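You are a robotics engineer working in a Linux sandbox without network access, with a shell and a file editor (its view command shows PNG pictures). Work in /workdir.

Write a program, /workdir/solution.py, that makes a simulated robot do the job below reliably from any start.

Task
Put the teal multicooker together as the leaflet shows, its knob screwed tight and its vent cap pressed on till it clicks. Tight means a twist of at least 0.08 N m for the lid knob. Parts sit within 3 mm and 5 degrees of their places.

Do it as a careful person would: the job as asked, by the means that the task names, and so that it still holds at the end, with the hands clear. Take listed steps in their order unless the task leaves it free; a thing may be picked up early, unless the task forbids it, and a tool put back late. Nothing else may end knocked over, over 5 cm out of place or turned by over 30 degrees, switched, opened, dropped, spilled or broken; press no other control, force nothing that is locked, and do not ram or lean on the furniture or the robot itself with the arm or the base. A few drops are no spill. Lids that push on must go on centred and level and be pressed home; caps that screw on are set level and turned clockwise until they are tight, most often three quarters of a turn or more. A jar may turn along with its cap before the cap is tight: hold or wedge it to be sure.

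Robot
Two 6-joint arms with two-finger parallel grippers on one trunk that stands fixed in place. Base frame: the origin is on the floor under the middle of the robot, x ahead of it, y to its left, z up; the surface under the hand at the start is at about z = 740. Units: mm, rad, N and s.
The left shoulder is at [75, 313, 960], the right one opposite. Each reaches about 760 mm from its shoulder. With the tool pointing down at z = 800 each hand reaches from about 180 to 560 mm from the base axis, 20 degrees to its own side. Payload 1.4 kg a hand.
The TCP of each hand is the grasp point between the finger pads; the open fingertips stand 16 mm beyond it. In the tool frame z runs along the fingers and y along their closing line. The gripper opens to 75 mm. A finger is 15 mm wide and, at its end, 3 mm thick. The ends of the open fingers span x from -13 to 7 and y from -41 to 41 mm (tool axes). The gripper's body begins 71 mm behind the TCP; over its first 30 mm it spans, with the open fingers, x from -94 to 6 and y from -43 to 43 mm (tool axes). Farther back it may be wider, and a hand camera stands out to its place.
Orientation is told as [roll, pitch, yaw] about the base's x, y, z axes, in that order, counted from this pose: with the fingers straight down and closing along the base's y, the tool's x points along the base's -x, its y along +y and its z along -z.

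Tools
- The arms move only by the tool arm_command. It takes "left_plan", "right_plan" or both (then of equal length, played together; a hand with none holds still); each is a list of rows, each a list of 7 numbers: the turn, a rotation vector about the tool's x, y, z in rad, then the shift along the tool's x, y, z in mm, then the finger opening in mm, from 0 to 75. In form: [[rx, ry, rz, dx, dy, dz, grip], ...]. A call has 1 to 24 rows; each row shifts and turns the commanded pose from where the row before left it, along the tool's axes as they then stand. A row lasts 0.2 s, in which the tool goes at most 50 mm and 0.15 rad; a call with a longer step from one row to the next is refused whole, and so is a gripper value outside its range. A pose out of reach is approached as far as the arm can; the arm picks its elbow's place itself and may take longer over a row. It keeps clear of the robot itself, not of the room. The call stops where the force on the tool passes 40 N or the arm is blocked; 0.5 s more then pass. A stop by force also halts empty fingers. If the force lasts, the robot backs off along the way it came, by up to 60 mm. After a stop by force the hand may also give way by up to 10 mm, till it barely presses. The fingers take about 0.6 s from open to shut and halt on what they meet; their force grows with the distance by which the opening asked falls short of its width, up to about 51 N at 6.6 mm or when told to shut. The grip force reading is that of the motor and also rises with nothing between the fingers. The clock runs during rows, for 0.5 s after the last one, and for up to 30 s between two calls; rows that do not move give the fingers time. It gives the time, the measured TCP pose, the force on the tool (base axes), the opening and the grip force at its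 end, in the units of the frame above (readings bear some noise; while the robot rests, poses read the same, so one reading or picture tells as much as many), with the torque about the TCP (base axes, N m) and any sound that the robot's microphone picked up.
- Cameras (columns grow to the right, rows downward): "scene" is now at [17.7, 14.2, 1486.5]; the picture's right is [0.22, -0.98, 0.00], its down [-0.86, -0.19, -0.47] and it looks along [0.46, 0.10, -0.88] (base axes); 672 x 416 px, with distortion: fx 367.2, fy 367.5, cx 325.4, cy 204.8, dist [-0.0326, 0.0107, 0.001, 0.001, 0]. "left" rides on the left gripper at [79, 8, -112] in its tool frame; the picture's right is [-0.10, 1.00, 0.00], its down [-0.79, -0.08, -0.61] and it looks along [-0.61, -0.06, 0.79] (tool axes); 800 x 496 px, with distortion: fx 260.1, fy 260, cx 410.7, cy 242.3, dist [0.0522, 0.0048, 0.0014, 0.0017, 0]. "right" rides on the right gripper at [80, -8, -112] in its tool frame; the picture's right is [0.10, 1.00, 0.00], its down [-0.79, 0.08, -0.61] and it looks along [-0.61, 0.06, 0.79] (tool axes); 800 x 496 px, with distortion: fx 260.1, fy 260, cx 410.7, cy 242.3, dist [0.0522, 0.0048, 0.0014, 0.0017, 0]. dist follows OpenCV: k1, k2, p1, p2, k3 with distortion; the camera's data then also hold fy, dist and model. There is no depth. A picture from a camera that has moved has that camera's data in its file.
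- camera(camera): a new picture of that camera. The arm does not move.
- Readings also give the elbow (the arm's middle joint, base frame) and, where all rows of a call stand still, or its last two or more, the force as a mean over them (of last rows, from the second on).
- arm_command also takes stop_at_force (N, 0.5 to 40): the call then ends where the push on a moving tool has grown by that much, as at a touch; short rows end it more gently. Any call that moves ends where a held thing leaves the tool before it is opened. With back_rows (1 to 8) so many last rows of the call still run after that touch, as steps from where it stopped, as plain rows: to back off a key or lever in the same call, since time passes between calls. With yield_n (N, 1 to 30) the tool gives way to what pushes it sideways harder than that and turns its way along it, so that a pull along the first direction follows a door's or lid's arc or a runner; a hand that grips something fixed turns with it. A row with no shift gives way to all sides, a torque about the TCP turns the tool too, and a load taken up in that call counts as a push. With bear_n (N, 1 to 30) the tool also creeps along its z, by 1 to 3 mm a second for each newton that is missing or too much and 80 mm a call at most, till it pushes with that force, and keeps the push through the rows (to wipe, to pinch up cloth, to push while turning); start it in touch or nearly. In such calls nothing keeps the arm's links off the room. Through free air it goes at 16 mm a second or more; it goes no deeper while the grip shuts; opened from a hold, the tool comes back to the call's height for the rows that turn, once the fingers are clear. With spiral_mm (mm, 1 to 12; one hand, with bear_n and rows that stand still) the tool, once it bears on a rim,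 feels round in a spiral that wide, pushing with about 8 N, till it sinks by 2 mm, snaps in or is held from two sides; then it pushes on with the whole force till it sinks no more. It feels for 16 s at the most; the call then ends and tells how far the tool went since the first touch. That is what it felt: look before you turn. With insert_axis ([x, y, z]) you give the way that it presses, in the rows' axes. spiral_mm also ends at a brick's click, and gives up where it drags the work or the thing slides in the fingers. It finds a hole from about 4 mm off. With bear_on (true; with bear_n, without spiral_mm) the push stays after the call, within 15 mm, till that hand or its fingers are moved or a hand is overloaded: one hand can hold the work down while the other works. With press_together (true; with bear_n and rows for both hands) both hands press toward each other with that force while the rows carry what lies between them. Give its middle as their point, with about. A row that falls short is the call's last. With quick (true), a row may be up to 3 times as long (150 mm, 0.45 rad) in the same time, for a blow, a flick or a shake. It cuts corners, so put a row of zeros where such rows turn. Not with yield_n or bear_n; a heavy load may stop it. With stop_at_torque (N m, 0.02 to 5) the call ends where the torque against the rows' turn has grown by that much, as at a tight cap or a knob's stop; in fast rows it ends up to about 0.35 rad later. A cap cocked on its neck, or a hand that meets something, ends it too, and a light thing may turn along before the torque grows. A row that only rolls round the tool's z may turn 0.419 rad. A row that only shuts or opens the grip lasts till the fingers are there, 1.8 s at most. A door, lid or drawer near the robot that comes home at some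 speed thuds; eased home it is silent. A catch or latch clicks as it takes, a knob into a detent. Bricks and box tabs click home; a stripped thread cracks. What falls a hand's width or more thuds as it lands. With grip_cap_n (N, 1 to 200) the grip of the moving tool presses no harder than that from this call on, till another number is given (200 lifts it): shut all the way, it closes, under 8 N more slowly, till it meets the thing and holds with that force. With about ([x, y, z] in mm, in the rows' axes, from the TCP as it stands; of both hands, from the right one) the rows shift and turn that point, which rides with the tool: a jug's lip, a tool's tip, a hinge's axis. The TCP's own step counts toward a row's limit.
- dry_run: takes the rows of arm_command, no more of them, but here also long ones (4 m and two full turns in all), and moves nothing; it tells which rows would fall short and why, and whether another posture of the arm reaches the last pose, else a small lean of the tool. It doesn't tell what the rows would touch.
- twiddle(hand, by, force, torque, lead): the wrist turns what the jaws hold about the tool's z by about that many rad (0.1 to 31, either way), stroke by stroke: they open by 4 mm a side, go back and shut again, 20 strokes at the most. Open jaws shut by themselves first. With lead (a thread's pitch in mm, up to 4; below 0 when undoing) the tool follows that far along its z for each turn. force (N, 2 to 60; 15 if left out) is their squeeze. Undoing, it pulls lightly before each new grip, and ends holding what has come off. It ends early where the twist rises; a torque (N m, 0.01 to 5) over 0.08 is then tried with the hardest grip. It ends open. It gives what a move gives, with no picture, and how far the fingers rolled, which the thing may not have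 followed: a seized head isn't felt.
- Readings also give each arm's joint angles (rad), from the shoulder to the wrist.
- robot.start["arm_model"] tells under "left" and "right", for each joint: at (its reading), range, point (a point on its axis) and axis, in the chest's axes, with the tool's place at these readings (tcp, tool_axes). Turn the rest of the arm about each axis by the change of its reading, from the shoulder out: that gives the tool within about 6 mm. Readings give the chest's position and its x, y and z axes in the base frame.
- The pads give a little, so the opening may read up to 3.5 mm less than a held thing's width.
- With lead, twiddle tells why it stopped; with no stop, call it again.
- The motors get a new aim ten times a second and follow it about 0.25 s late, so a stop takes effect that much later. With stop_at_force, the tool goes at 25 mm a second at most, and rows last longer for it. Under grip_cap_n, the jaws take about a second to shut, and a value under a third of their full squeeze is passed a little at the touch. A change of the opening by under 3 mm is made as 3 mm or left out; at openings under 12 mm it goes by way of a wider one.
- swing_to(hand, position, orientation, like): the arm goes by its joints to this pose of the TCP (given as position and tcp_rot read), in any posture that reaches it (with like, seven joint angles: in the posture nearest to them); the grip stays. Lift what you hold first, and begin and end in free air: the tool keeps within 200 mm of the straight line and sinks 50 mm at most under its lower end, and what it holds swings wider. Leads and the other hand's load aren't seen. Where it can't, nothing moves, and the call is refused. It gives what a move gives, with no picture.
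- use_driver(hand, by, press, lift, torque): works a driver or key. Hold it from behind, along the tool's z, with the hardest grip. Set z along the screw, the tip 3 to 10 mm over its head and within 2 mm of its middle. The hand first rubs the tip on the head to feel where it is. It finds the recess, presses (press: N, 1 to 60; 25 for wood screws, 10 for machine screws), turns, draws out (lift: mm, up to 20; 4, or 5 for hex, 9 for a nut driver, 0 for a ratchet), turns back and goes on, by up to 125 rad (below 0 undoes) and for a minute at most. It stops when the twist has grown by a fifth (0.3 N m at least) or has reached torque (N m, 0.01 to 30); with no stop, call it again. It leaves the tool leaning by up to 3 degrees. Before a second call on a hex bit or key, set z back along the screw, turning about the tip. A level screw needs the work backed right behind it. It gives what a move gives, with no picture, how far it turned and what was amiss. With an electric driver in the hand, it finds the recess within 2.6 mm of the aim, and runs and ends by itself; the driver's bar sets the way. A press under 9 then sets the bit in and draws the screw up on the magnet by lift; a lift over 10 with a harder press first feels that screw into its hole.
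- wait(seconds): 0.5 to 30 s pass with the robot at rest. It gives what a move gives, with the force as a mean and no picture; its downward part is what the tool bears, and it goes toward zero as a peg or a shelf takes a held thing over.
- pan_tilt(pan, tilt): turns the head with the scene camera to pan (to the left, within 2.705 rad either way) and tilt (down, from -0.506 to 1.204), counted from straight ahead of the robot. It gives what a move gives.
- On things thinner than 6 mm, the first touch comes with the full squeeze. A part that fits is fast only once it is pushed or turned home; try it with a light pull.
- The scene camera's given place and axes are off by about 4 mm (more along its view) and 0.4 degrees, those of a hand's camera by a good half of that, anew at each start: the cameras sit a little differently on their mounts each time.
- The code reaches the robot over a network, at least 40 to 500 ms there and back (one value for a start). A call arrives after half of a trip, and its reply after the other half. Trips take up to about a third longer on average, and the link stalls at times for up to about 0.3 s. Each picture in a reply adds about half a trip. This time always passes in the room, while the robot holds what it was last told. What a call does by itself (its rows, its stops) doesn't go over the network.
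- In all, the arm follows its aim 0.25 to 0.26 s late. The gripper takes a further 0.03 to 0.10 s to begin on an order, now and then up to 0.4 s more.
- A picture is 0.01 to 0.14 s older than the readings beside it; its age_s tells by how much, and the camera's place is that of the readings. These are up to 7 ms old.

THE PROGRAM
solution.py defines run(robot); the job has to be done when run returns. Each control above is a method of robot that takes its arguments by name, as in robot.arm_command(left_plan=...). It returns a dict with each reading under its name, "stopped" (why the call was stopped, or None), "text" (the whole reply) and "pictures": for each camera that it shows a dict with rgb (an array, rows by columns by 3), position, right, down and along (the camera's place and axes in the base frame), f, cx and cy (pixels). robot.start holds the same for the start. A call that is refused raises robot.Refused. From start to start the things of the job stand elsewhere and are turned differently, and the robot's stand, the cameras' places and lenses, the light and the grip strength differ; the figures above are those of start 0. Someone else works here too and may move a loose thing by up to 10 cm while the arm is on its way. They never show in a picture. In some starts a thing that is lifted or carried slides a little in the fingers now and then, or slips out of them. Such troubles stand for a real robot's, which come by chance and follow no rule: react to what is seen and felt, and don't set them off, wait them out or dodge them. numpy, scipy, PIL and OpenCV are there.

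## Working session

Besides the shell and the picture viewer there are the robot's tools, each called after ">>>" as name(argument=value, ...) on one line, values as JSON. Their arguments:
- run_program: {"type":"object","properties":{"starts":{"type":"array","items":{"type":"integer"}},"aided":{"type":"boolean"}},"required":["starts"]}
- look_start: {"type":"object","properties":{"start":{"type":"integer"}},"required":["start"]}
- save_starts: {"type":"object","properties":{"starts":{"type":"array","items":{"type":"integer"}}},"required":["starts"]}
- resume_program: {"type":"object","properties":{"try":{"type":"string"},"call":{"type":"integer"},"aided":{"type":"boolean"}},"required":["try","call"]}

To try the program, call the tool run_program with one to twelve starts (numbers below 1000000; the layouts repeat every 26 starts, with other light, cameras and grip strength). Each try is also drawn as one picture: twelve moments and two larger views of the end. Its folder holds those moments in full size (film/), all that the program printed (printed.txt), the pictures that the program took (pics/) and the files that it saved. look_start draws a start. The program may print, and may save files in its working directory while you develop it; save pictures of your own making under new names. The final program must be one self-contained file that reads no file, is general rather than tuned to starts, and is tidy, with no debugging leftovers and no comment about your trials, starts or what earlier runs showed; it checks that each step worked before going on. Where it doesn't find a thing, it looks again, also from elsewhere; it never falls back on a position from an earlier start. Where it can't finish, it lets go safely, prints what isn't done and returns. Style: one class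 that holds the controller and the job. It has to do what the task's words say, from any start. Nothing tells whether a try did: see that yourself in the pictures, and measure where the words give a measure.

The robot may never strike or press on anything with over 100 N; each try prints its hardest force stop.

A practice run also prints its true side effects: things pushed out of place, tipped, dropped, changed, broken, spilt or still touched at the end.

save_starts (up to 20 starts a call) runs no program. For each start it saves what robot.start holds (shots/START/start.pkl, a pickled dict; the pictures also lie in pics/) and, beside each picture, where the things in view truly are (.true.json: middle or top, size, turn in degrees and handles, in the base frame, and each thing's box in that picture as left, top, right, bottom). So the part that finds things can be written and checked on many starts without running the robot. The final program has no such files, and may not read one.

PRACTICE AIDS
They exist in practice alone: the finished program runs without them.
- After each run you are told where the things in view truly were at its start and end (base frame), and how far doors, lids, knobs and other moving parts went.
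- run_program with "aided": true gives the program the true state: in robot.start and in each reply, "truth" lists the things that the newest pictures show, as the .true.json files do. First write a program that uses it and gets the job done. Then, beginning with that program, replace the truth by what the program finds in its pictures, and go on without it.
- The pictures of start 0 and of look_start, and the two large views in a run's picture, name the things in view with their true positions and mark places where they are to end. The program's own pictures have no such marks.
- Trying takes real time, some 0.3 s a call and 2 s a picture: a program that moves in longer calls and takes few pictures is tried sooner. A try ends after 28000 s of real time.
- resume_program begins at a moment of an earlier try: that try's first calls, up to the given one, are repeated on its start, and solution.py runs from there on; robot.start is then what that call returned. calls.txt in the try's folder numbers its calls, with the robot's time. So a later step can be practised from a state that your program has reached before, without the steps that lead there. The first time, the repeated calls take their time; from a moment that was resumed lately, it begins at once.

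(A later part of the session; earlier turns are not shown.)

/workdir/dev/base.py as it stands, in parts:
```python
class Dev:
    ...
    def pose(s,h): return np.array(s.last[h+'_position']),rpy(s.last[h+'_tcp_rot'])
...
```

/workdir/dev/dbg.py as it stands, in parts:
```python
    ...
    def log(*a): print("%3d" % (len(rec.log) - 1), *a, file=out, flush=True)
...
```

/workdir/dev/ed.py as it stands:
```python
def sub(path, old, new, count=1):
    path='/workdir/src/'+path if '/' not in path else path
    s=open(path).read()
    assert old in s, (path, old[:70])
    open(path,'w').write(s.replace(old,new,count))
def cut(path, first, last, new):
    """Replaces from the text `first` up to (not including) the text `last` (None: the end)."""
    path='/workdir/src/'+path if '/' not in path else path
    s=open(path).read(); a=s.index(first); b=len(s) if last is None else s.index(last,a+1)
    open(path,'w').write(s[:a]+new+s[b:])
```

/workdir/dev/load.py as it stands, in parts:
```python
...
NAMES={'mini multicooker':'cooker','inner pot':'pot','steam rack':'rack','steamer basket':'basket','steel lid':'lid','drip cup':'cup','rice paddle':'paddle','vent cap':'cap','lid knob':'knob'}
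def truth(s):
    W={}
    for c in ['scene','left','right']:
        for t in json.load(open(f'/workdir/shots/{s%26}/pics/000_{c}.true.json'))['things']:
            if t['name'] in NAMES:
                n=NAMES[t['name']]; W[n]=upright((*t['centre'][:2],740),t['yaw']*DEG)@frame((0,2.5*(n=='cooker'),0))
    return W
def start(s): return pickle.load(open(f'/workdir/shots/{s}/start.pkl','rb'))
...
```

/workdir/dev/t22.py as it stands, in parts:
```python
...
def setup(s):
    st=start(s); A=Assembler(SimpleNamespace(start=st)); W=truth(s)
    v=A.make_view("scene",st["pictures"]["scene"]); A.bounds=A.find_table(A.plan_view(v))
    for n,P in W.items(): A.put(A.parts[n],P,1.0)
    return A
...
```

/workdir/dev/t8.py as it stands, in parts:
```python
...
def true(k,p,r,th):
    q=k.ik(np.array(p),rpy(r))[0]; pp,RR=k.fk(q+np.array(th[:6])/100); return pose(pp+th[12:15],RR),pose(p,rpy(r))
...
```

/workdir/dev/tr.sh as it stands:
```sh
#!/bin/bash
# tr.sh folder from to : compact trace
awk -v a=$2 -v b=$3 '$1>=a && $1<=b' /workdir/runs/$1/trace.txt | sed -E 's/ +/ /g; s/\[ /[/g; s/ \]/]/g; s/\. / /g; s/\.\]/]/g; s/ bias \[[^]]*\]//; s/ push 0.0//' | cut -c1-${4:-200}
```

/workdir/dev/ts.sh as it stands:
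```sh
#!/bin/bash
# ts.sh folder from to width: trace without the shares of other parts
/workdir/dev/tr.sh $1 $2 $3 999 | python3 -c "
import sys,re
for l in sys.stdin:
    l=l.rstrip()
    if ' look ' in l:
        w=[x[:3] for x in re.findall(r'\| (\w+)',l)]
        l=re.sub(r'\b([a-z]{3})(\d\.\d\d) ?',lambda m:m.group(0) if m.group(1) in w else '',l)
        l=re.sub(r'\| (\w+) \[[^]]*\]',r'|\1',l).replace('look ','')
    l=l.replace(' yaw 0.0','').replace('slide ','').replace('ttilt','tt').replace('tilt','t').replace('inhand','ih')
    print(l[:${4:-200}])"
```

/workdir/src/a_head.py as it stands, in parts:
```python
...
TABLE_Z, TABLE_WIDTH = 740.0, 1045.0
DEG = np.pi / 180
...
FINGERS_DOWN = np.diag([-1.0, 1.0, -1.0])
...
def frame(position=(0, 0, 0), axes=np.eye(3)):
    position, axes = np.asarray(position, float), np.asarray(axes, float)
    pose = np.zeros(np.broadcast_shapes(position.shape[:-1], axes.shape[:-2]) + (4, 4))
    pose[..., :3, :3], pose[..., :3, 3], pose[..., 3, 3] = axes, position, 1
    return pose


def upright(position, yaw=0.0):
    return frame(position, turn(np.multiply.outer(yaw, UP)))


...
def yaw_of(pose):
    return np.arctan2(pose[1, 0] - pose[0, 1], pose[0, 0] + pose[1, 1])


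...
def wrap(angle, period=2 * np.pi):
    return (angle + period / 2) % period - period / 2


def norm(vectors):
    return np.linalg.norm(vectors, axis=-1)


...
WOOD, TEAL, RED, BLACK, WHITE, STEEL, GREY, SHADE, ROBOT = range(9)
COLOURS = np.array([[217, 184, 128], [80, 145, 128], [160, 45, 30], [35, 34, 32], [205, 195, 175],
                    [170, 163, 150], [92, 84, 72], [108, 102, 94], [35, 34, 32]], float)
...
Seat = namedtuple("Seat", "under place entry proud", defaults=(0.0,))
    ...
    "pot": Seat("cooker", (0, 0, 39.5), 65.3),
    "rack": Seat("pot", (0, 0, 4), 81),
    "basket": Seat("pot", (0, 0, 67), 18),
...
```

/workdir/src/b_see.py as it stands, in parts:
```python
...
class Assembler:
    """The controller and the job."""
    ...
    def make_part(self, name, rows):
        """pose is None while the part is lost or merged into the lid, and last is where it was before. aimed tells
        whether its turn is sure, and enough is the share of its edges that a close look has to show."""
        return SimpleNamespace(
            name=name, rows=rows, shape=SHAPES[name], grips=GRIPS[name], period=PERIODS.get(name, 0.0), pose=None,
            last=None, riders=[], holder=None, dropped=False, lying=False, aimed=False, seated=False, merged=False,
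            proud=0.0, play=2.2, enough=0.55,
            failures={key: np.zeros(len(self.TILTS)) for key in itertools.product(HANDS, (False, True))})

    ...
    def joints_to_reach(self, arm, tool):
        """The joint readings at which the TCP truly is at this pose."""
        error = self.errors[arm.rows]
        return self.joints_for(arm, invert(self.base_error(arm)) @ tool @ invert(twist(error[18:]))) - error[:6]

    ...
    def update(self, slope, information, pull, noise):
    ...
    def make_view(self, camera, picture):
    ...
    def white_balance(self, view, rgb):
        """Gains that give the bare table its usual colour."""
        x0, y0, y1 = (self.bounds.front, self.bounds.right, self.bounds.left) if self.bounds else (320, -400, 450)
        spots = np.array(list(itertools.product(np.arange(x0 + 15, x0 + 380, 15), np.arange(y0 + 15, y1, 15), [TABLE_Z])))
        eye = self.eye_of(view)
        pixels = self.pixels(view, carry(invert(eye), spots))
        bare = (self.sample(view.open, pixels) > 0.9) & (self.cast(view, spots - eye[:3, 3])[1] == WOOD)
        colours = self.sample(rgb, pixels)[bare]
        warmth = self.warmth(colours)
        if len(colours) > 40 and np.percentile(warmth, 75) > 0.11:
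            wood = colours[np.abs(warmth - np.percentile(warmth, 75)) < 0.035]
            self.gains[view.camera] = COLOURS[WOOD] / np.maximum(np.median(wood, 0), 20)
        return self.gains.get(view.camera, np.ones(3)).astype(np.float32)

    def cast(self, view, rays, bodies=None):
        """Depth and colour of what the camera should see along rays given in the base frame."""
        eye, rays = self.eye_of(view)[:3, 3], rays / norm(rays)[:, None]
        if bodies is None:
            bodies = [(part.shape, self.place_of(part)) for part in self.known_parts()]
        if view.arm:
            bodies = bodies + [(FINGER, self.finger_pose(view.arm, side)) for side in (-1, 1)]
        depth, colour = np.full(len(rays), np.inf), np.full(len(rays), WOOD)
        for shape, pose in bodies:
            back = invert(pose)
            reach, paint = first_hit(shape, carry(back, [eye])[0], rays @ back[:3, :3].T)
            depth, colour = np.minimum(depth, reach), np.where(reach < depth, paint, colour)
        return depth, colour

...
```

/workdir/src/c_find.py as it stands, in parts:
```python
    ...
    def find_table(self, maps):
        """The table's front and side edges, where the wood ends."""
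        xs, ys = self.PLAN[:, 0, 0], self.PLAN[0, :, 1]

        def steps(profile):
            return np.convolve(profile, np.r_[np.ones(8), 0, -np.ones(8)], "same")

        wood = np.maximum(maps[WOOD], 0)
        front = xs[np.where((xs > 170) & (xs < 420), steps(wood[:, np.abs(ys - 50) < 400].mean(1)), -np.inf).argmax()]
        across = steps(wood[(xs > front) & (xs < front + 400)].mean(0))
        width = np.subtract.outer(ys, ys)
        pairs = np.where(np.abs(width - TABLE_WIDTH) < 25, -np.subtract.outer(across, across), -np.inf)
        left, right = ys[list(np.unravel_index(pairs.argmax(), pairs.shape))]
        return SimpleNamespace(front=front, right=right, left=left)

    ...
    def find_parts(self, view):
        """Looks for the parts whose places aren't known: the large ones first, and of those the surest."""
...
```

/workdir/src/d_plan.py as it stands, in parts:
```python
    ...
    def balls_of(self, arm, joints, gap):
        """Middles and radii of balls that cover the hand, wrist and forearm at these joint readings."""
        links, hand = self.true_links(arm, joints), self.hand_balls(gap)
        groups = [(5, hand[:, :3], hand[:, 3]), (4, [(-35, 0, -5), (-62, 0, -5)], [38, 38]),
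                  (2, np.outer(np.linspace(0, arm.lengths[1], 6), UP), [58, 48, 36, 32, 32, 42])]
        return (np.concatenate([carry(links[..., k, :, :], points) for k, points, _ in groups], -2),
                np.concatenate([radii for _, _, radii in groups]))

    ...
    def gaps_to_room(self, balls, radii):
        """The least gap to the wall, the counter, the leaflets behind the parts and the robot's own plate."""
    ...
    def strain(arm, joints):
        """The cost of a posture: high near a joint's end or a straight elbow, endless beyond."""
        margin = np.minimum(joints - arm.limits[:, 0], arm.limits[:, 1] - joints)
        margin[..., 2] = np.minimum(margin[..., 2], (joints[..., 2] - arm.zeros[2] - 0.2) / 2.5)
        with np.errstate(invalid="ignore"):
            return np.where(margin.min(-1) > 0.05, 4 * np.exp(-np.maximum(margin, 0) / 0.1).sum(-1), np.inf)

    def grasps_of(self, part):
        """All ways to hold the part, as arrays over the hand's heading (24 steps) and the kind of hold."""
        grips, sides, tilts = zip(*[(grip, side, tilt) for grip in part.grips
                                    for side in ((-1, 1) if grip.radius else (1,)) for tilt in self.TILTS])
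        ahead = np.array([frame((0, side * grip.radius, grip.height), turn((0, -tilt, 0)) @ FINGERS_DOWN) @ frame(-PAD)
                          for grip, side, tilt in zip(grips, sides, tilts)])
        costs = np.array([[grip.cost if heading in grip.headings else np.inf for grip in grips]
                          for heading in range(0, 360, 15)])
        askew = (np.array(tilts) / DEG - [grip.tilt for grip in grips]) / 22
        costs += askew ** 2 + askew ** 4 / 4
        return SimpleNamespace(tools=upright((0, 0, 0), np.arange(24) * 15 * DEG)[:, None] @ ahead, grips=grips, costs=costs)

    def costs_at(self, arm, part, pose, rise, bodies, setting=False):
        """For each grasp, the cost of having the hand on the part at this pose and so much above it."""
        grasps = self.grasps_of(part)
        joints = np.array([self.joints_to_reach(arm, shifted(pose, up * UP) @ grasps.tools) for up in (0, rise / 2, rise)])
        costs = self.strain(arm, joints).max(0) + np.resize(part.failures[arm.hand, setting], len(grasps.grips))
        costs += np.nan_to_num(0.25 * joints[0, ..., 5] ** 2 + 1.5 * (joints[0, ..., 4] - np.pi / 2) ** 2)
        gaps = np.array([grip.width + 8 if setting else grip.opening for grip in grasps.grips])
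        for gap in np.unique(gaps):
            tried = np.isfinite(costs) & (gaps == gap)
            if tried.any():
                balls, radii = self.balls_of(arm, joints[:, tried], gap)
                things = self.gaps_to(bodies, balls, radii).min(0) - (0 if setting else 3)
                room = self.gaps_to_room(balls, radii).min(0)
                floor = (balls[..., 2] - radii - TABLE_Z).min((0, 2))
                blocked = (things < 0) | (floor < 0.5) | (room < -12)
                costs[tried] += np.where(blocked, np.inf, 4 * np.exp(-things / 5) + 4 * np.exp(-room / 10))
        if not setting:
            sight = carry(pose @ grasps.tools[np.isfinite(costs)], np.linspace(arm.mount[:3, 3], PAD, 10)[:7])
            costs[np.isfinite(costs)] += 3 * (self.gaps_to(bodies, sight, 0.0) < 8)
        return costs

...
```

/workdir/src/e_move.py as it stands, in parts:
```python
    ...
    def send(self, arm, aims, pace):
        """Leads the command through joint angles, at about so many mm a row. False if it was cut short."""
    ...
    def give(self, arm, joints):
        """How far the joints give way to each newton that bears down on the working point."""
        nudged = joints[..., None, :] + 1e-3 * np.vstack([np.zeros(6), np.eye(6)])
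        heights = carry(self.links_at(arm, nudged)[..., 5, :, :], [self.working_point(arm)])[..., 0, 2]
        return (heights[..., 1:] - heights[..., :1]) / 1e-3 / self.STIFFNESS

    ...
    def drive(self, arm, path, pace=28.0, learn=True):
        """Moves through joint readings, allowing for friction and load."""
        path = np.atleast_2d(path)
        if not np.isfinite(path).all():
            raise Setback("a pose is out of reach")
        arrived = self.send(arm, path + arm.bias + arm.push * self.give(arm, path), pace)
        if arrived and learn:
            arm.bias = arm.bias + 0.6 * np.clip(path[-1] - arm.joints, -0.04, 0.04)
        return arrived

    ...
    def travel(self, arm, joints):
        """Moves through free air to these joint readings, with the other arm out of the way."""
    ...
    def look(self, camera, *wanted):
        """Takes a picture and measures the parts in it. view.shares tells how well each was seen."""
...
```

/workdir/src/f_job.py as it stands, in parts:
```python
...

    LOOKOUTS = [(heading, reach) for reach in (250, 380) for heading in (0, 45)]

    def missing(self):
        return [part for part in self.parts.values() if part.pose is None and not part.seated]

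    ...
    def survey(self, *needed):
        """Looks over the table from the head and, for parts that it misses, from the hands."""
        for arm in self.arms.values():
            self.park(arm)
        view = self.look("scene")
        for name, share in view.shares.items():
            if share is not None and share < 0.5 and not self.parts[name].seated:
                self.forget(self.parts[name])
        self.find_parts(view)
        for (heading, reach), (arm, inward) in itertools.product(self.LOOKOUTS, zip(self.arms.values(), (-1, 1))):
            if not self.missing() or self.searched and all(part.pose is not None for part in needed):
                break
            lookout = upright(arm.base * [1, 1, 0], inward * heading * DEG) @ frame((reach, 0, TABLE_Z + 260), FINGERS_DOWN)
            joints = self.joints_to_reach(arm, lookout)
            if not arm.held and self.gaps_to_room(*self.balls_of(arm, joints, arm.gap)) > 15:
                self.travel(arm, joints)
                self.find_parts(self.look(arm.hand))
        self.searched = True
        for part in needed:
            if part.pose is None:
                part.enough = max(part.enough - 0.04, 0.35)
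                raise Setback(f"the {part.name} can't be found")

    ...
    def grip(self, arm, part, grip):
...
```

```bash
cd /workdir; dev/ts.sh 028_start32 440 535 200 | grep -vE " miss .*[^0]$" | grep -E "TAKE|INSERT|RECOVER|left|push|STAND" | cut -c1-200 | head -50
```

```text
442 left coo0.73 cup0.84 |cooker ERR [-6 1.4 2.4] tt 0 dyaw -1 |cup off [1.7 -1.3 0.1] t 0.0 yaw 0.6 ERR [-3.2 0.3 -0.2] tt 0 dyaw -1
445 TAKE paddle left cost 15.1 heading 90 kind 0 t -32 spot None yaw 180 t 112
447 travel left [59.4 103.2 68.3 112.7 104.6 -200.9]
448 left pad0.82 |paddle ERR [-3.5 -0.8 0.1] tt 0 dyaw -1
449 l miss [-0.2 2.1 -5.2] push -0.0
450 l miss [1 1.4 -1.6] push -0.0
451 left pad0.77 |paddle ERR [-3.8 -0.7 0.1] tt 0 dyaw -0
452 l miss [-0.4 1 2] push -0.0
453 left pad0.85 |paddle ERR [-3.9 -0.7 0.1] tt 0 dyaw -0
454 l miss [-0.2 1 2.3] push -0.0
455 l miss [0.9 -0.9 3.6] push -0.0
456 l miss [1.7 -1.1 2.7] push -0.0
457 l miss [0.2 -0.9 -0.3] push -0.0
459 left pad0.83 |paddle ih [-57 -1.1 97.3] [-0.3 0.1 -0] ERR [-4.1 -0.9 -0.7] tt 0 dyaw -0
462 left pad0.88 |paddle ih [-57 -0.8 97.3] [-0.3 0.2 -0.1] ERR [-4.1 -0.8 0.4] tt 0 dyaw -0
462 INSERT paddle
463 travel left [101 104.7 59.4 139.8 100.5 -162.7]
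464 left coo0.53 pad0.77 |paddle off [8.4 -13.8 43.5] t 0.0 yaw 0.5 ih [-56.8 -0.8 97.3] [0 0.3 -0.7] ERR [-5.3 0.1 0.3] tt 0 dyaw -0 |cooker ERR [-5.8 1.4 2.4] tt 0 dyaw -1
467 left coo0.58 pad0.87 |paddle off [0.1 1.6 36.4] t 2.1 yaw 0.6 ih [-53.9 -4.2 95.3] [1.8 1.4 -0.1] ERR [-6.3 2.1 3.2] tt 0 dyaw 1 |cooker ERR [-5.9 1.4 2.4] tt 0 dyaw -1
478 left coo0.55 pad0.90 |paddle off [4.3 0.8 35] t 2.0 yaw -0.5 ih [-51.5 -4.3 94.4] [1.7 2.4 0.1] ERR [-5.7 3.1 4.8] tt 1 dyaw -0 |cooker ERR [-5.8 1.3 2.4] tt 0 dyaw -1
490 l miss [4 0.1 9] push -2.0 off [4 0.1 27.3] t 1.3 yaw -0.0
495 left coo0.55 pad0.90 |paddle off [-0.1 -0.8 31.5] t 0.6 yaw -0.0 ih [-50.8 -4.1 93.9] [1.5 2.6 0.2] ERR [-4.8 2.8 5.4] tt 3 dyaw 0 |cooker ERR [-5.8 1.4 2.4] tt 0 dyaw -1
512 left coo0.55 pad0.94 |paddle off [-0 0.5 31] t 0.9 ih [-50.6 -4.2 93.8] [1.5 2.7 0.3] ERR [-5.4 2.2 5.9] tt 4 dyaw -1 |cooker ERR [-5.9 1.1 2.4] tt 0 dyaw -1
528 left coo0.60 pad0.96 |paddle off [3.5 4 6.4] t 2.1 yaw -0.7 ih [-50.5 -4.3 93.5] [1.5 2.7 0.4] ERR [-5.2 3.1 5.3] tt 1 dyaw -0 |cooker ERR [-5.8 1.2 2.4] tt 0 dyaw -0
530 RECOVER Setback: the left hand is held up.
534 INSERT paddle
```

```bash
cd /workdir; cat > dev/t27.py <<'E'
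"""rack: estimate against truth, relative to the cooker's axis, in the axes of the hand (ahead = away from the camera)"""
exec(open('/workdir/dev/load.py').read())
import re
R=[]
for f in sys.argv[2:]:
    name=sys.argv[1]; L=open(f+'/trace.txt').read().split('\n'); log=pickle.load(open(f+'/log.pkl','rb'))
    ks=[k for k,l in enumerate(L) if 'INSERT '+name in l]
    if not ks: continue
    go=[k for k,l in enumerate(L) if k>ks[-1] and 'LETGO' in l]
    if not go: continue
    g=go[0]; num=lambda k:int(L[k].split()[0])
    before=[k for k in range(ks[-1],g) if ' look ' in L[k]][-1]; after=[k for k in range(g,len(L)) if ' look ' in L[k]][:3]
    def state(i): return pickle.load(open('%s/s%03d.pkl'%(f,i),'rb'))
    def tr(i):
        T={}
        for n,kw,r in log[:i+1]: T.update({NAMES[t['name']]:t for t in r.get('truth',[]) if t['name'] in NAMES})
        c=T['cooker']; C=upright(c['centre'],c['yaw']*DEG)@frame((0,2.5,0)); return np.array(T[name]['centre'][:2])-C[:2,3],np.array(T['pot']['centre'][:2])-C[:2,3]
    hand='left' if 'look left' in L[before] else 'right'; r=log[num(g)][2]; r=r if hand+'_tcp_rot' in r else log[num(g)-1][2]
    Rm=Rotation.from_euler('xyz',r[hand+'_tcp_rot']).as_matrix()@FINGERS_DOWN; y=Rm[:2,1]/norm(Rm[:2,1]); ax=np.array([[y[1],-y[0]],y])
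    est=lambda s:(s['parts'][name].pose-s['parts']['cooker'].pose)[:2,3]
    try: e0,e1,e2=[est(state(num(k))) for k in after]
    except Exception as e: continue
    t0=tr(num(g))[0]; t,p=tr(num(after[1])); row=np.r_[ax@e0,ax@e1,ax@e2,ax@t0,ax@t,ax@p,t,np.arctan2(ax[0,1],ax[0,0])/DEG]; R.append(row)
    print(os.path.basename(f)[-7:],hand[0],row)
print('        let go    | hand look | scene     | true held | true      | true pot  | true base'); print(np.mean(R,0)); print(np.std(R,0))
E
python3 dev/t27.py rack runs/023_* runs/024_* runs/027_* runs/028_*; for p in basket; do python3 dev/t27.py $p runs/023_* runs/024_* runs/027_* runs/028_* | tail -2; done
```

```text
start11 l [  2.   -0.    1.7  -0.2   0.8  -0.1  -1.6   2.3  -1.    1.4  -0.5   0.6  -0.2   1.8 -31. ]
start12 r [ 2.4 -0.3  2.1 -0.4 -0.7 -0.3 -0.9  2.5 -2.4  1.2 -1.   1.1 -2.5 -1.  48.8]
start13 l [  1.1   0.3   0.1   0.1   0.    0.1  -1.3   0.2  -1.3   0.2   1.    0.1  -1.1   0.7 -24.9]
start14 r [ 0.9  0.7  0.6  1.5  0.4  1.5 -0.4  1.8 -0.4  1.8 -0.4  1.8 -1.5  1.  44.9]
start15 r [ 0.5  0.2 -0.3  0.6 -0.4  0.6  0.   1.1  0.   1.1  0.   1.1 -0.8  0.8 45.2]
start16 r [ 1.4  0.3 -0.5  0.5 -0.6  0.6 -1.2  0.8 -1.2  0.8  0.1 -0.7 -1.4 -0.4 46.6]
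start17 r [ 0.8  1.2  0.4  1.9  0.1  1.8 -0.1  1.5 -0.1  1.5 -0.1  1.5 -1.4  0.6 60.3]
start18 r [-0.3  0.5 -1.1  0.5 -1.3  0.5 -0.7  0.4 -0.7  0.4  0.7  0.4 -0.8 -0.3 46.6]
start19 r [ 1.3  1.3  0.2  0.7 -0.1  0.7 -1.7  0.4 -1.7  0.4 -0.8  0.9 -1.2 -1.2 58.9]
start20 r [ 2.5  0.4  2.7  1.4  2.4  1.4  1.8  1.8  1.8  1.8  0.9  1.3 -0.6  2.4 60.3]
start21 r [ 0.4  1.1  0.1  1.9 -0.1  1.9 -0.6  2.4  0.1  1.7 -0.6  1.  -1.1  1.3 45.7]
start22 r [-0.2  0.9 -0.8  1.1 -1.   1.1 -1.3  1.7 -1.3  1.7  0.   1.4 -2.2 -0.2 59. ]
start23 r [ 0.   1.2  0.4  1.   0.   1.  -1.3  0.9 -1.3  0.9  0.1  0.6 -1.4 -0.6 57.5]
start24 r [ 1.   0.7  0.   0.8 -0.3  0.8 -1.3  0.9 -1.3  0.9  0.1  0.5 -1.4 -0.6 59.5]
start13 l [  0.5  -0.7  -0.    0.3  -0.1   0.3  -1.7   1.1  -1.7   1.1  -0.3   0.6  -1.1   1.7 -25.2]
start16 r [ 1.7  0.7  1.3  1.   1.1  0.9 -0.3  1.8  1.1  1.7  1.1  1.7 -0.5  2.  47. ]
start15 r [ 0.3  0.4 -0.4  1.2 -0.5  1.3 -0.3  1.4 -0.3  1.4 -0.3  1.4 -1.4  0.4 60.9]
start17 r [ 0.9  0.  -0.3  0.8 -0.5  0.8 -1.   1.1 -0.5  0.2  0.4  0.7 -0.4 -0.4 60.1]
start27 r [ 1.1 -0.6  1.3 -0.5  1.4 -1.4 -1.8 -1.8 -1.8 -1.8 -1.6 -0.4  0.2 -2.5 49.6]
start29 r [ 0.3  0.3 -0.2  0.8 -0.4  0.7 -0.9  1.4 -0.9  1.4 -0.9 -0.  -1.6  0.4 44.8]
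start31 r [-0.3  1.  -0.4  1.6 -0.7  1.6 -1.2  2.6 -1.2  2.6 -0.2  0.8 -2.8  0.2 60.5]
start32 r [ 0.   0.9 -0.4  0.8 -0.6  0.7 -1.7  1.3 -1.7  1.3 -1.   0.6 -2.1 -0.3 46.7]
start36 r [ 1.6  0.9  0.5  1.7  0.2  1.7 -0.2  2.1 -0.2  2.1  0.5  1.3 -1.6  1.3 45.3]
        let go    | hand look | scene     | true held | true      | true pot  | true base
[ 0.9  0.5  0.3  0.8 -0.   0.8 -0.8  1.3 -0.8  1.1 -0.1  0.8 -1.3  0.3 42.1]
[ 0.8  0.6  0.9  0.7  0.8  0.7  0.8  0.9  0.9  0.9  0.7  0.6  0.7  1.1 27.5]
[ -0.2  -0.1  -0.   -0.5  -0.   -0.6  -0.8  -0.6  -0.9  -0.6  -0.8  -0.   -1.1   0.1 -28.4]
[ 0.6  0.5  0.7  0.6  0.7  0.6  0.7  0.9  0.7  0.9  0.6  0.7  0.8  0.7 22.7]
```

```bash
cd /workdir; grep -E "look" runs/028_start27/trace.txt | grep -oE "^ *[0-9]+ look \w+ .*" | sed -nE 's/^ *([0-9]+) look (\w).*(coo[0-9.]+).*\| cooker[^|]*(ERR [^]]*\]).*dyaw (\S+).*/\1\2 \3 \4 \5/p' | sed -E 's/ +/ /g' | awk 'NR%2' | head -24 | paste - - - ; dev/ts.sh 028_start36 4 80 200 | grep -v " miss " | grep -vE "travel|TEXT" | cut -c1-170 | grep -E "cooker|FOUND|RECOVER" | head -40
```

```text
6l coo0.39 ERR [ 44.1 -50.5 1.4] -2	32l coo0.64 ERR [-1.1 4.8 2.4] -6	56l coo0.32 ERR [-2.9 4.7 2.4] -0
83r coo0.36 ERR [-6.1 5.8 2.4] 0	98r coo0.49 ERR [-7.3 6.6 2.4] 0	120l coo0.45 ERR [-8.8 6. 2.4] 0
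135l coo0.64 ERR [-9. 6.1 2.4] 1	166l coo0.85 ERR [-8.9 6. 2.4] 0	179l coo0.94 ERR [-9.3 6. 2.4] 0
301l coo0.86 ERR [-8.6 5.5 2.4] -0	336l coo0.83 ERR [-8.4 5.5 2.4] 0	367l coo0.82 ERR [-8.2 5.1 2.4] 0
398l coo0.77 ERR [-8. 4.9 2.4] -0	425l coo0.87 ERR [-7.5 4.8 2.4] -0	456l coo0.67 ERR [-6.2 4.5 2.4] 1
466l coo0.62 ERR [-5.9 4.8 2.4] 1	584l coo0.57 ERR [-5.9 4.6 2.4] 1	602l coo0.54 ERR [-5.9 4.6 2.4] 1
 4 FOUND scene rack [592.8 -96.3 740] up yaw 0 share 0.97 [594.0, -102.0, 765.0]
 4 FOUND scene basket [524.2 404.8 740] up yaw -0 share 0.88 [531.0, 399.0, 763.0]
 4 FOUND scene lid [383.4 -108.2 740] up yaw 1 share 0.89 [386.0, -114.0, 763.0]
 4 FOUND scene pot [360.7 203 740] up yaw 0 share 0.86 [366.0, 197.0, 782.0]
 4 FOUND scene cooker [566.9 124.9 740] up yaw -85 share 0.88 [569.0, 118.0, 792.0]
 4 FOUND scene knob [476.7 -246.8 740] up yaw -0 share 1.00 [479.0, -252.0, 755.0]
 4 FOUND scene cap [513 -192.9 740] up yaw 0 share 0.99 [516.0, -199.0, 749.0]
 4 FOUND scene paddle [412.9 532.8 740] up yaw 43 share 0.83 [419.0, 526.0, 807.0]
 20 RECOVER Setback: the right arm was stopped on its way.
 39 RECOVER Setback: the right arm was stopped on its way.
 47 FOUND right cup [677.3 516.6 740] up yaw 49 share 0.98 [680.0, 502.0, 766.0]
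 47 TAKE cooker left cost 49.8 heading 150 kind 1 t -8 spot [472.5 90] yaw 75 t 36
 50 left coo0.90 |cooker ERR [-2.5 8 2.4] tt 0 dyaw 0
 53 left coo0.88 |cooker ERR [-2.3 7.7 2.4] tt 0 dyaw 0
 56 left coo0.82 |cooker ERR [-2.4 7.6 2.4] tt 0 dyaw 0
 61 left coo0.12 |cooker ih [-11.6 -68.7 92.8] [-0 0.1 -0] ERR [-9.5 -0.6 1.3] tt 0 dyaw -9
 63 left coo0.83 |cooker ih [-23.6 -70.5 91] [1.7 -0.2 -8.6] ERR [-1.2 7.8 6.3] tt 1 dyaw 0
 63 STAND cooker
 68 left coo0.84 |cooker ih [-18.1 -69.9 94.6] [1.1 2.6 -8.1] ERR [-3 7.6 3.9] tt 4 dyaw -0
 68 SETDOWN cooker [472.5 90]
 78 left coo0.35 |cooker ERR [-5.7 8.3 2.4] tt 0 dyaw 1
```

```bash
cd /workdir; python3 - <<'E'
exec(open('/workdir/dev/ed.py').read())
cut('b_see.py','        warmth = self.warmth(colours)\n','    def cast','''        gains = self.gains.get(view.camera, np.ones(3))
        warmth = self.warmth(colours * gains)
        if len(colours) > 40 and (np.percentile(warmth, 80) > 0.15 or view.camera not in self.gains):
            wood = colours[np.abs(warmth - np.percentile(warmth, 80)) < 0.035]
            gains = self.gains[view.camera] = COLOURS[WOOD] / np.maximum(np.median(wood, 0), 20)
        return gains.astype(np.float32)

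''')
sub('c_find.py','pairs = np.where(np.abs(width - TABLE_WIDTH) < 25, ','pairs = np.where((np.abs(width - TABLE_WIDTH) < 25) & (np.abs(ys + 500) < 150), ')
sub('e_move.py','''        arrived = self.send(arm, path + arm.bias + arm.push * self.give(arm, path), pace)
''','''        aims = np.clip(path + arm.bias + arm.push * self.give(arm, path), arm.limits[:, 0] + 0.01, arm.limits[:, 1] - 0.01)
        arrived = self.send(arm, aims, pace)
''')
sub('d_plan.py','''        askew = (np.array(tilts) / DEG - [grip.tilt for grip in grips]) / 22
        costs += askew ** 2 + askew ** 4 / 4
        return SimpleNamespace(tools=upright((0, 0, 0), np.arange(24) * 15 * DEG)[:, None] @ ahead, grips=grips, costs=costs)
''','''        askew = np.array(tilts) / DEG - [grip.tilt for grip in grips]
        return SimpleNamespace(tools=upright((0, 0, 0), np.arange(24) * 15 * DEG)[:, None] @ ahead, grips=grips,
                               costs=costs + (askew / 22) ** 2, blindness=(np.minimum(askew + 10, 0) / 9) ** 2)
''')
sub('d_plan.py','''        if not setting:
            sight''','''        if setting:
            costs += grasps.blindness
        else:
            sight''')
sub('d_plan.py','''"""All ways to hold the part, as arrays over the hand's heading (24 steps) and the kind of hold."""''','''"""All ways to hold the part, as arrays over the hand's heading (24 steps) and the kind of hold. blindness is
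        the cost of having the camera so steep over the part that it hardly sees the foot."""''')
sub('a_head.py','Seat("pot", (0, 0, 4), 81)','Seat("pot", (0, 0, 4.4), 80.6)')
sub('b_see.py','play=2.2','play=1.7')
sub('f_job.py','LOOKOUTS = [(heading, reach) for reach in (250, 380) for heading in (0, 45)]','LOOKOUTS = [(heading, reach, roll) for reach, roll in ((250, 0), (300, 80), (300, -80)) for heading in (0, 45)]')
cut('f_job.py','        for (heading, reach), (arm','        self.searched = True','''        for (heading, reach, roll), (arm, inward) in itertools.product(self.LOOKOUTS, zip(self.arms.values(), (-1, 1))):
            if not self.missing() or self.searched and all(part.pose is not None for part in needed):
                break
            lookout = upright(arm.base * [1, 1, 0], inward * heading * DEG) @ upright((reach, 0, TABLE_Z + 250), inward * roll * DEG)
            joints = self.joints_to_reach(arm, lookout @ frame(axes=FINGERS_DOWN))
            if not arm.held and self.strain(arm, joints) < 4 and self.gaps_to_room(*self.balls_of(arm, joints, arm.gap)) > 15:
                self.travel(arm, joints)
                self.find_parts(self.look(arm.hand))
''')
E
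cat > dev/t28.py <<'E'
"""table and parts from each start's first scene picture"""
exec(open('/workdir/dev/load.py').read())
for s in map(int,sys.argv[1:]):
    st=start(s); A=Assembler(SimpleNamespace(start=st)); W=truth(s)
    v=A.make_view("scene",st["pictures"]["scene"]); A.find_parts(v); b=A.bounds
    T={NAMES[t['name']] for t in json.load(open(f'/workdir/shots/{s}/pics/000_scene.true.json'))['things'] if t['name'] in NAMES}
    o='%3d L%2d table %d %d %d'%(s,s%26,b.front,b.right,b.left)
    for n,p in A.parts.items():
        if p.pose is None: o+=(' %s?'%n if n in T else '')
        elif n in W and norm((p.pose-W[n])[:2,3])>25: o+=' WRONG-%s%s'%(n,p.pose[:2,3].round())
        elif n in W and n in('cooker','paddle','cup') and abs(wrap(yaw_of(p.pose)-yaw_of(W[n]),p.period))>20*DEG: o+=' yaw-'+n
    print(o,flush=True)
E
cat > /tmp/lk.py <<'E'
exec(open('/workdir/dev/t22.py').read().split("if __name__")[0])
for s in (0,10,13,17):
    A=setup(s); print(s,vars(A.bounds))
    for (heading, reach, roll), (arm, inward) in itertools.product(A.LOOKOUTS, zip(A.arms.values(), (-1, 1))):
        lookout = upright(arm.base * [1, 1, 0], inward * heading * DEG) @ upright((reach, 0, TABLE_Z + 250), inward * roll * DEG)
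        joints = A.joints_to_reach(arm, lookout @ frame(axes=FINGERS_DOWN)); print(' %s%d/%d/%d: %.1f %.0f'%(arm.hand[0],heading,reach,roll,A.strain(arm,joints),A.gaps_to_room(*A.balls_of(arm, joints, arm.gap))),end='')
    print()
E
python3 /tmp/lk.py; (python3 dev/t28.py 1 6 25 $(seq 100 128) > /tmp/a.txt 2>&1 & python3 dev/t28.py $(seq 129 159) > /tmp/b.txt 2>&1; wait); cat /tmp/a.txt /tmp/b.txt | sort -k2.2 | sed 's/L /L0/' | sort -k2,2 | sed 's/ table//' | paste - - | column -t -s$'\t'
```

```text
0 {'front': np.float64(270.0), 'right': np.float64(-427.5), 'left': np.float64(620.0)}
 l0/250/0: 0.7 125 r0/250/0: 0.7 74 l45/250/0: 0.7 61 r45/250/0: 0.7 61 l0/300/80: 0.8 122 r0/300/80: 0.8 27 l45/300/80: 0.8 61 r45/300/80: 0.8 61 l0/300/-80: 0.8 122 r0/300/-80: 0.8 37 l45/300/-80: 0.8 65 r45/300/-80: 0.8 65
10 {'front': np.float64(262.5), 'right': np.float64(-432.5), 'left': np.float64(617.5)}
 l0/250/0: 0.7 125 r0/250/0: 0.7 79 l45/250/0: 0.7 61 r45/250/0: 0.7 61 l0/300/80: 0.8 122 r0/300/80: 0.8 32 l45/300/80: 0.8 61 r45/300/80: 0.8 61 l0/300/-80: 0.8 122 r0/300/-80: 0.8 42 l45/300/-80: 0.8 65 r45/300/-80: 0.8 65
13 {'front': np.float64(220.0), 'right': np.float64(-425.0), 'left': np.float64(630.0)}
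 l0/250/0: 0.7 125 r0/250/0: 0.7 72 l45/250/0: 0.7 61 r45/250/0: 0.7 61 l0/300/80: 0.8 122 r0/300/80: 0.8 24 l45/300/80: 0.8 61 r45/300/80: 0.8 61 l0/300/-80: 0.8 122 r0/300/-80: 0.8 35 l45/300/-80: 0.8 65 r45/300/-80: 0.8 65
17 {'front': np.float64(217.5), 'right': np.float64(-477.5), 'left': np.float64(567.5)}
 l0/250/0: 0.7 125 r0/250/0: 0.7 124 l45/250/0: 0.7 61 r45/250/0: 0.7 61 l0/300/80: 0.8 122 r0/300/80: 0.8 77 l45/300/80: 0.8 61 r45/300/80: 0.8 61 l0/300/-80: 0.8 122 r0/300/-80: 0.8 87 l45/300/-80: 0.8 65 r45/300/-80: 0.8 65bash: column: command not found
```

```bash
cd /workdir; cat /tmp/a.txt /tmp/b.txt | cut -c1-220; wc -l src/*.py; cat mk.sh; cat dev/t28.py
```

```text
  1 L 1 table 307 -547 520 rack? basket? lid? knob? paddle?
  6 L 6 table 212 -522 522 lid? knob?
 25 L25 table 217 -472 580 knob?
100 L22 table 212 -472 557 rack? cap?
101 L23 table 212 -545 522 rack? WRONG-knob[314. 314.]
102 L24 table 215 -432 610 yaw-cooker rack? cap?
103 L25 table 215 -465 567 pot? knob?
104 L 0 table 265 -420 625 rack? cap? WRONG-knob[314. 111.]
105 L 1 table 317 -422 627 yaw-paddle
106 L 2 table 267 -407 615 lid? cap? knob? paddle?
107 L 3 table 310 -507 515 rack? knob? paddle?
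108 L 4 table 262 -435 612 rack? cap? yaw-paddle
109 L 5 table 210 -567 455 pot? cap? knob?
110 L 6 table 222 -525 522
111 L 7 table 217 -497 530 rack? cap?
112 L 8 table 262 -417 610 cap? knob? yaw-paddle
113 L 9 table 210 -425 612 pot? cap?
114 L10 table 272 -607 460 cooker? rack? basket? WRONG-lid[549. 407.] cap? cup? paddle?
115 L11 table 227 -407 615 rack? cap? knob? WRONG-cup[568.  16.] paddle?
116 L12 table 265 -477 562 knob?
117 L13 table 217 -515 552 rack? basket? cap? knob? paddle?
118 L14 table 212 -435 607 rack? knob?
119 L15 table 212 -645 422 yaw-cooker pot? rack? basket? cup? WRONG-paddle[520. 354.]
120 L16 table 212 -475 547 rack? WRONG-knob[250. 224.] cup? paddle?
121 L17 table 215 -462 560 rack? knob? cup? yaw-paddle
122 L18 table 215 -565 470 knob?
123 L19 table 217 -427 615 rack? cap? knob? paddle?
124 L20 table 222 -430 592 basket? cap? WRONG-paddle[473. 355.]
125 L21 table 267 -450 572 rack? cup? paddle?
126 L22 table 215 -487 565 knob?
127 L23 table 220 -497 525 rack? lid? WRONG-knob[386.  48.]
128 L24 table 202 -430 615 yaw-cooker rack? cap? WRONG-knob[247. 303.]
129 L25 table 217 -470 552 WRONG-rack[570. 418.] basket? cap? knob? paddle?
130 L 0 table 260 -425 597 basket? cap? cup? paddle?
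131 L 1 table 310 -432 607 WRONG-knob[399. 117.] yaw-paddle
132 L 2 table 267 -417 627 cap? knob? paddle?
133 L 3 table 307 -532 490 basket? cap? knob? cup? WRONG-paddle[578. 318.]
134 L 4 table 255 -405 617 rack? lid? cap? knob? paddle?
135 L 5 table 222 -582 462 cap? knob?
136 L 6 table 215 -515 520 pot? lid? knob?
137 L 7 table 210 -530 505 rack? basket? cap? cup?
138 L 8 table 262 -410 622 rack? lid? knob?
139 L 9 table 210 -420 620 rack? cap?
140 L10 table 262 -425 625 cap? knob? cup?
141 L11 table 215 -427 595 rack? cap? WRONG-knob[331.  64.] cup? paddle?
142 L12 table 260 -477 565 lid? cap?
143 L13 table 215 -547 520 rack? basket? cap? knob? yaw-paddle
144 L14 table 215 -510 557 rack? basket? knob? WRONG-paddle[478. 466.]
145 L15 table 205 -447 575 rack?
146 L16 table 217 -470 577 WRONG-knob[307.  74.] paddle?
147 L17 table 225 -482 557 WRONG-knob[325. 248.]
148 L18 table 215 -565 465 knob?
149 L19 table 222 -437 617 rack? cap? WRONG-knob[392. 121.] paddle?
150 L20 table 215 -430 592 basket? cap? knob? WRONG-paddle[477. 364.]
151 L21 table 262 -462 560 rack? lid? knob? cup? paddle?
152 L22 table 215 -475 547 rack? basket? cap? knob? cup? paddle?
153 L23 table 217 -502 525 rack? cap?
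154 L24 table 220 -430 620 yaw-cooker rack? cap?
155 L25 table 212 -472 562 rack? WRONG-knob[484. 387.]
156 L 0 table 267 -430 615 lid? cap? WRONG-knob[318. 107.]
157 L 1 table 312 -412 610 rack? lid? cap? WRONG-knob[404. 117.] paddle?
158 L 2 table 257 -420 610 lid? cap? knob? yaw-paddle
159 L 3 table 302 -497 525 rack? cap? knob?
   311 src/a_head.py
   581 src/b_see.py
   167 src/c_find.py
   303 src/d_plan.py
   133 src/e_move.py
   425 src/f_job.py
     4 src/z_run.py
  1924 total
#!/bin/bash
# usage: mk.sh [dev files...]  (no args: final program)
cd /workdir && cat src/[a-y]_*.py "$@" > solution.py && python3 -m py_compile solution.py && wc -l solution.py
"""table and parts from each start's first scene picture"""
exec(open('/workdir/dev/load.py').read())
for s in map(int,sys.argv[1:]):
    st=start(s); A=Assembler(SimpleNamespace(start=st)); W=truth(s)
    v=A.make_view("scene",st["pictures"]["scene"]); A.find_parts(v); b=A.bounds
    T={NAMES[t['name']] for t in json.load(open(f'/workdir/shots/{s}/pics/000_scene.true.json'))['things'] if t['name'] in NAMES}
    o='%3d L%2d table %d %d %d'%(s,s%26,b.front,b.right,b.left)
    for n,p in A.parts.items():
        if p.pose is None: o+=(' %s?'%n if n in T else '')
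        elif n in W and norm((p.pose-W[n])[:2,3])>25: o+=' WRONG-%s%s'%(n,p.pose[:2,3].round())
        elif n in W and n in('cooker','paddle','cup') and abs(wrap(yaw_of(p.pose)-yaw_of(W[n]),p.period))>20*DEG: o+=' yaw-'+n
    print(o,flush=True)
```

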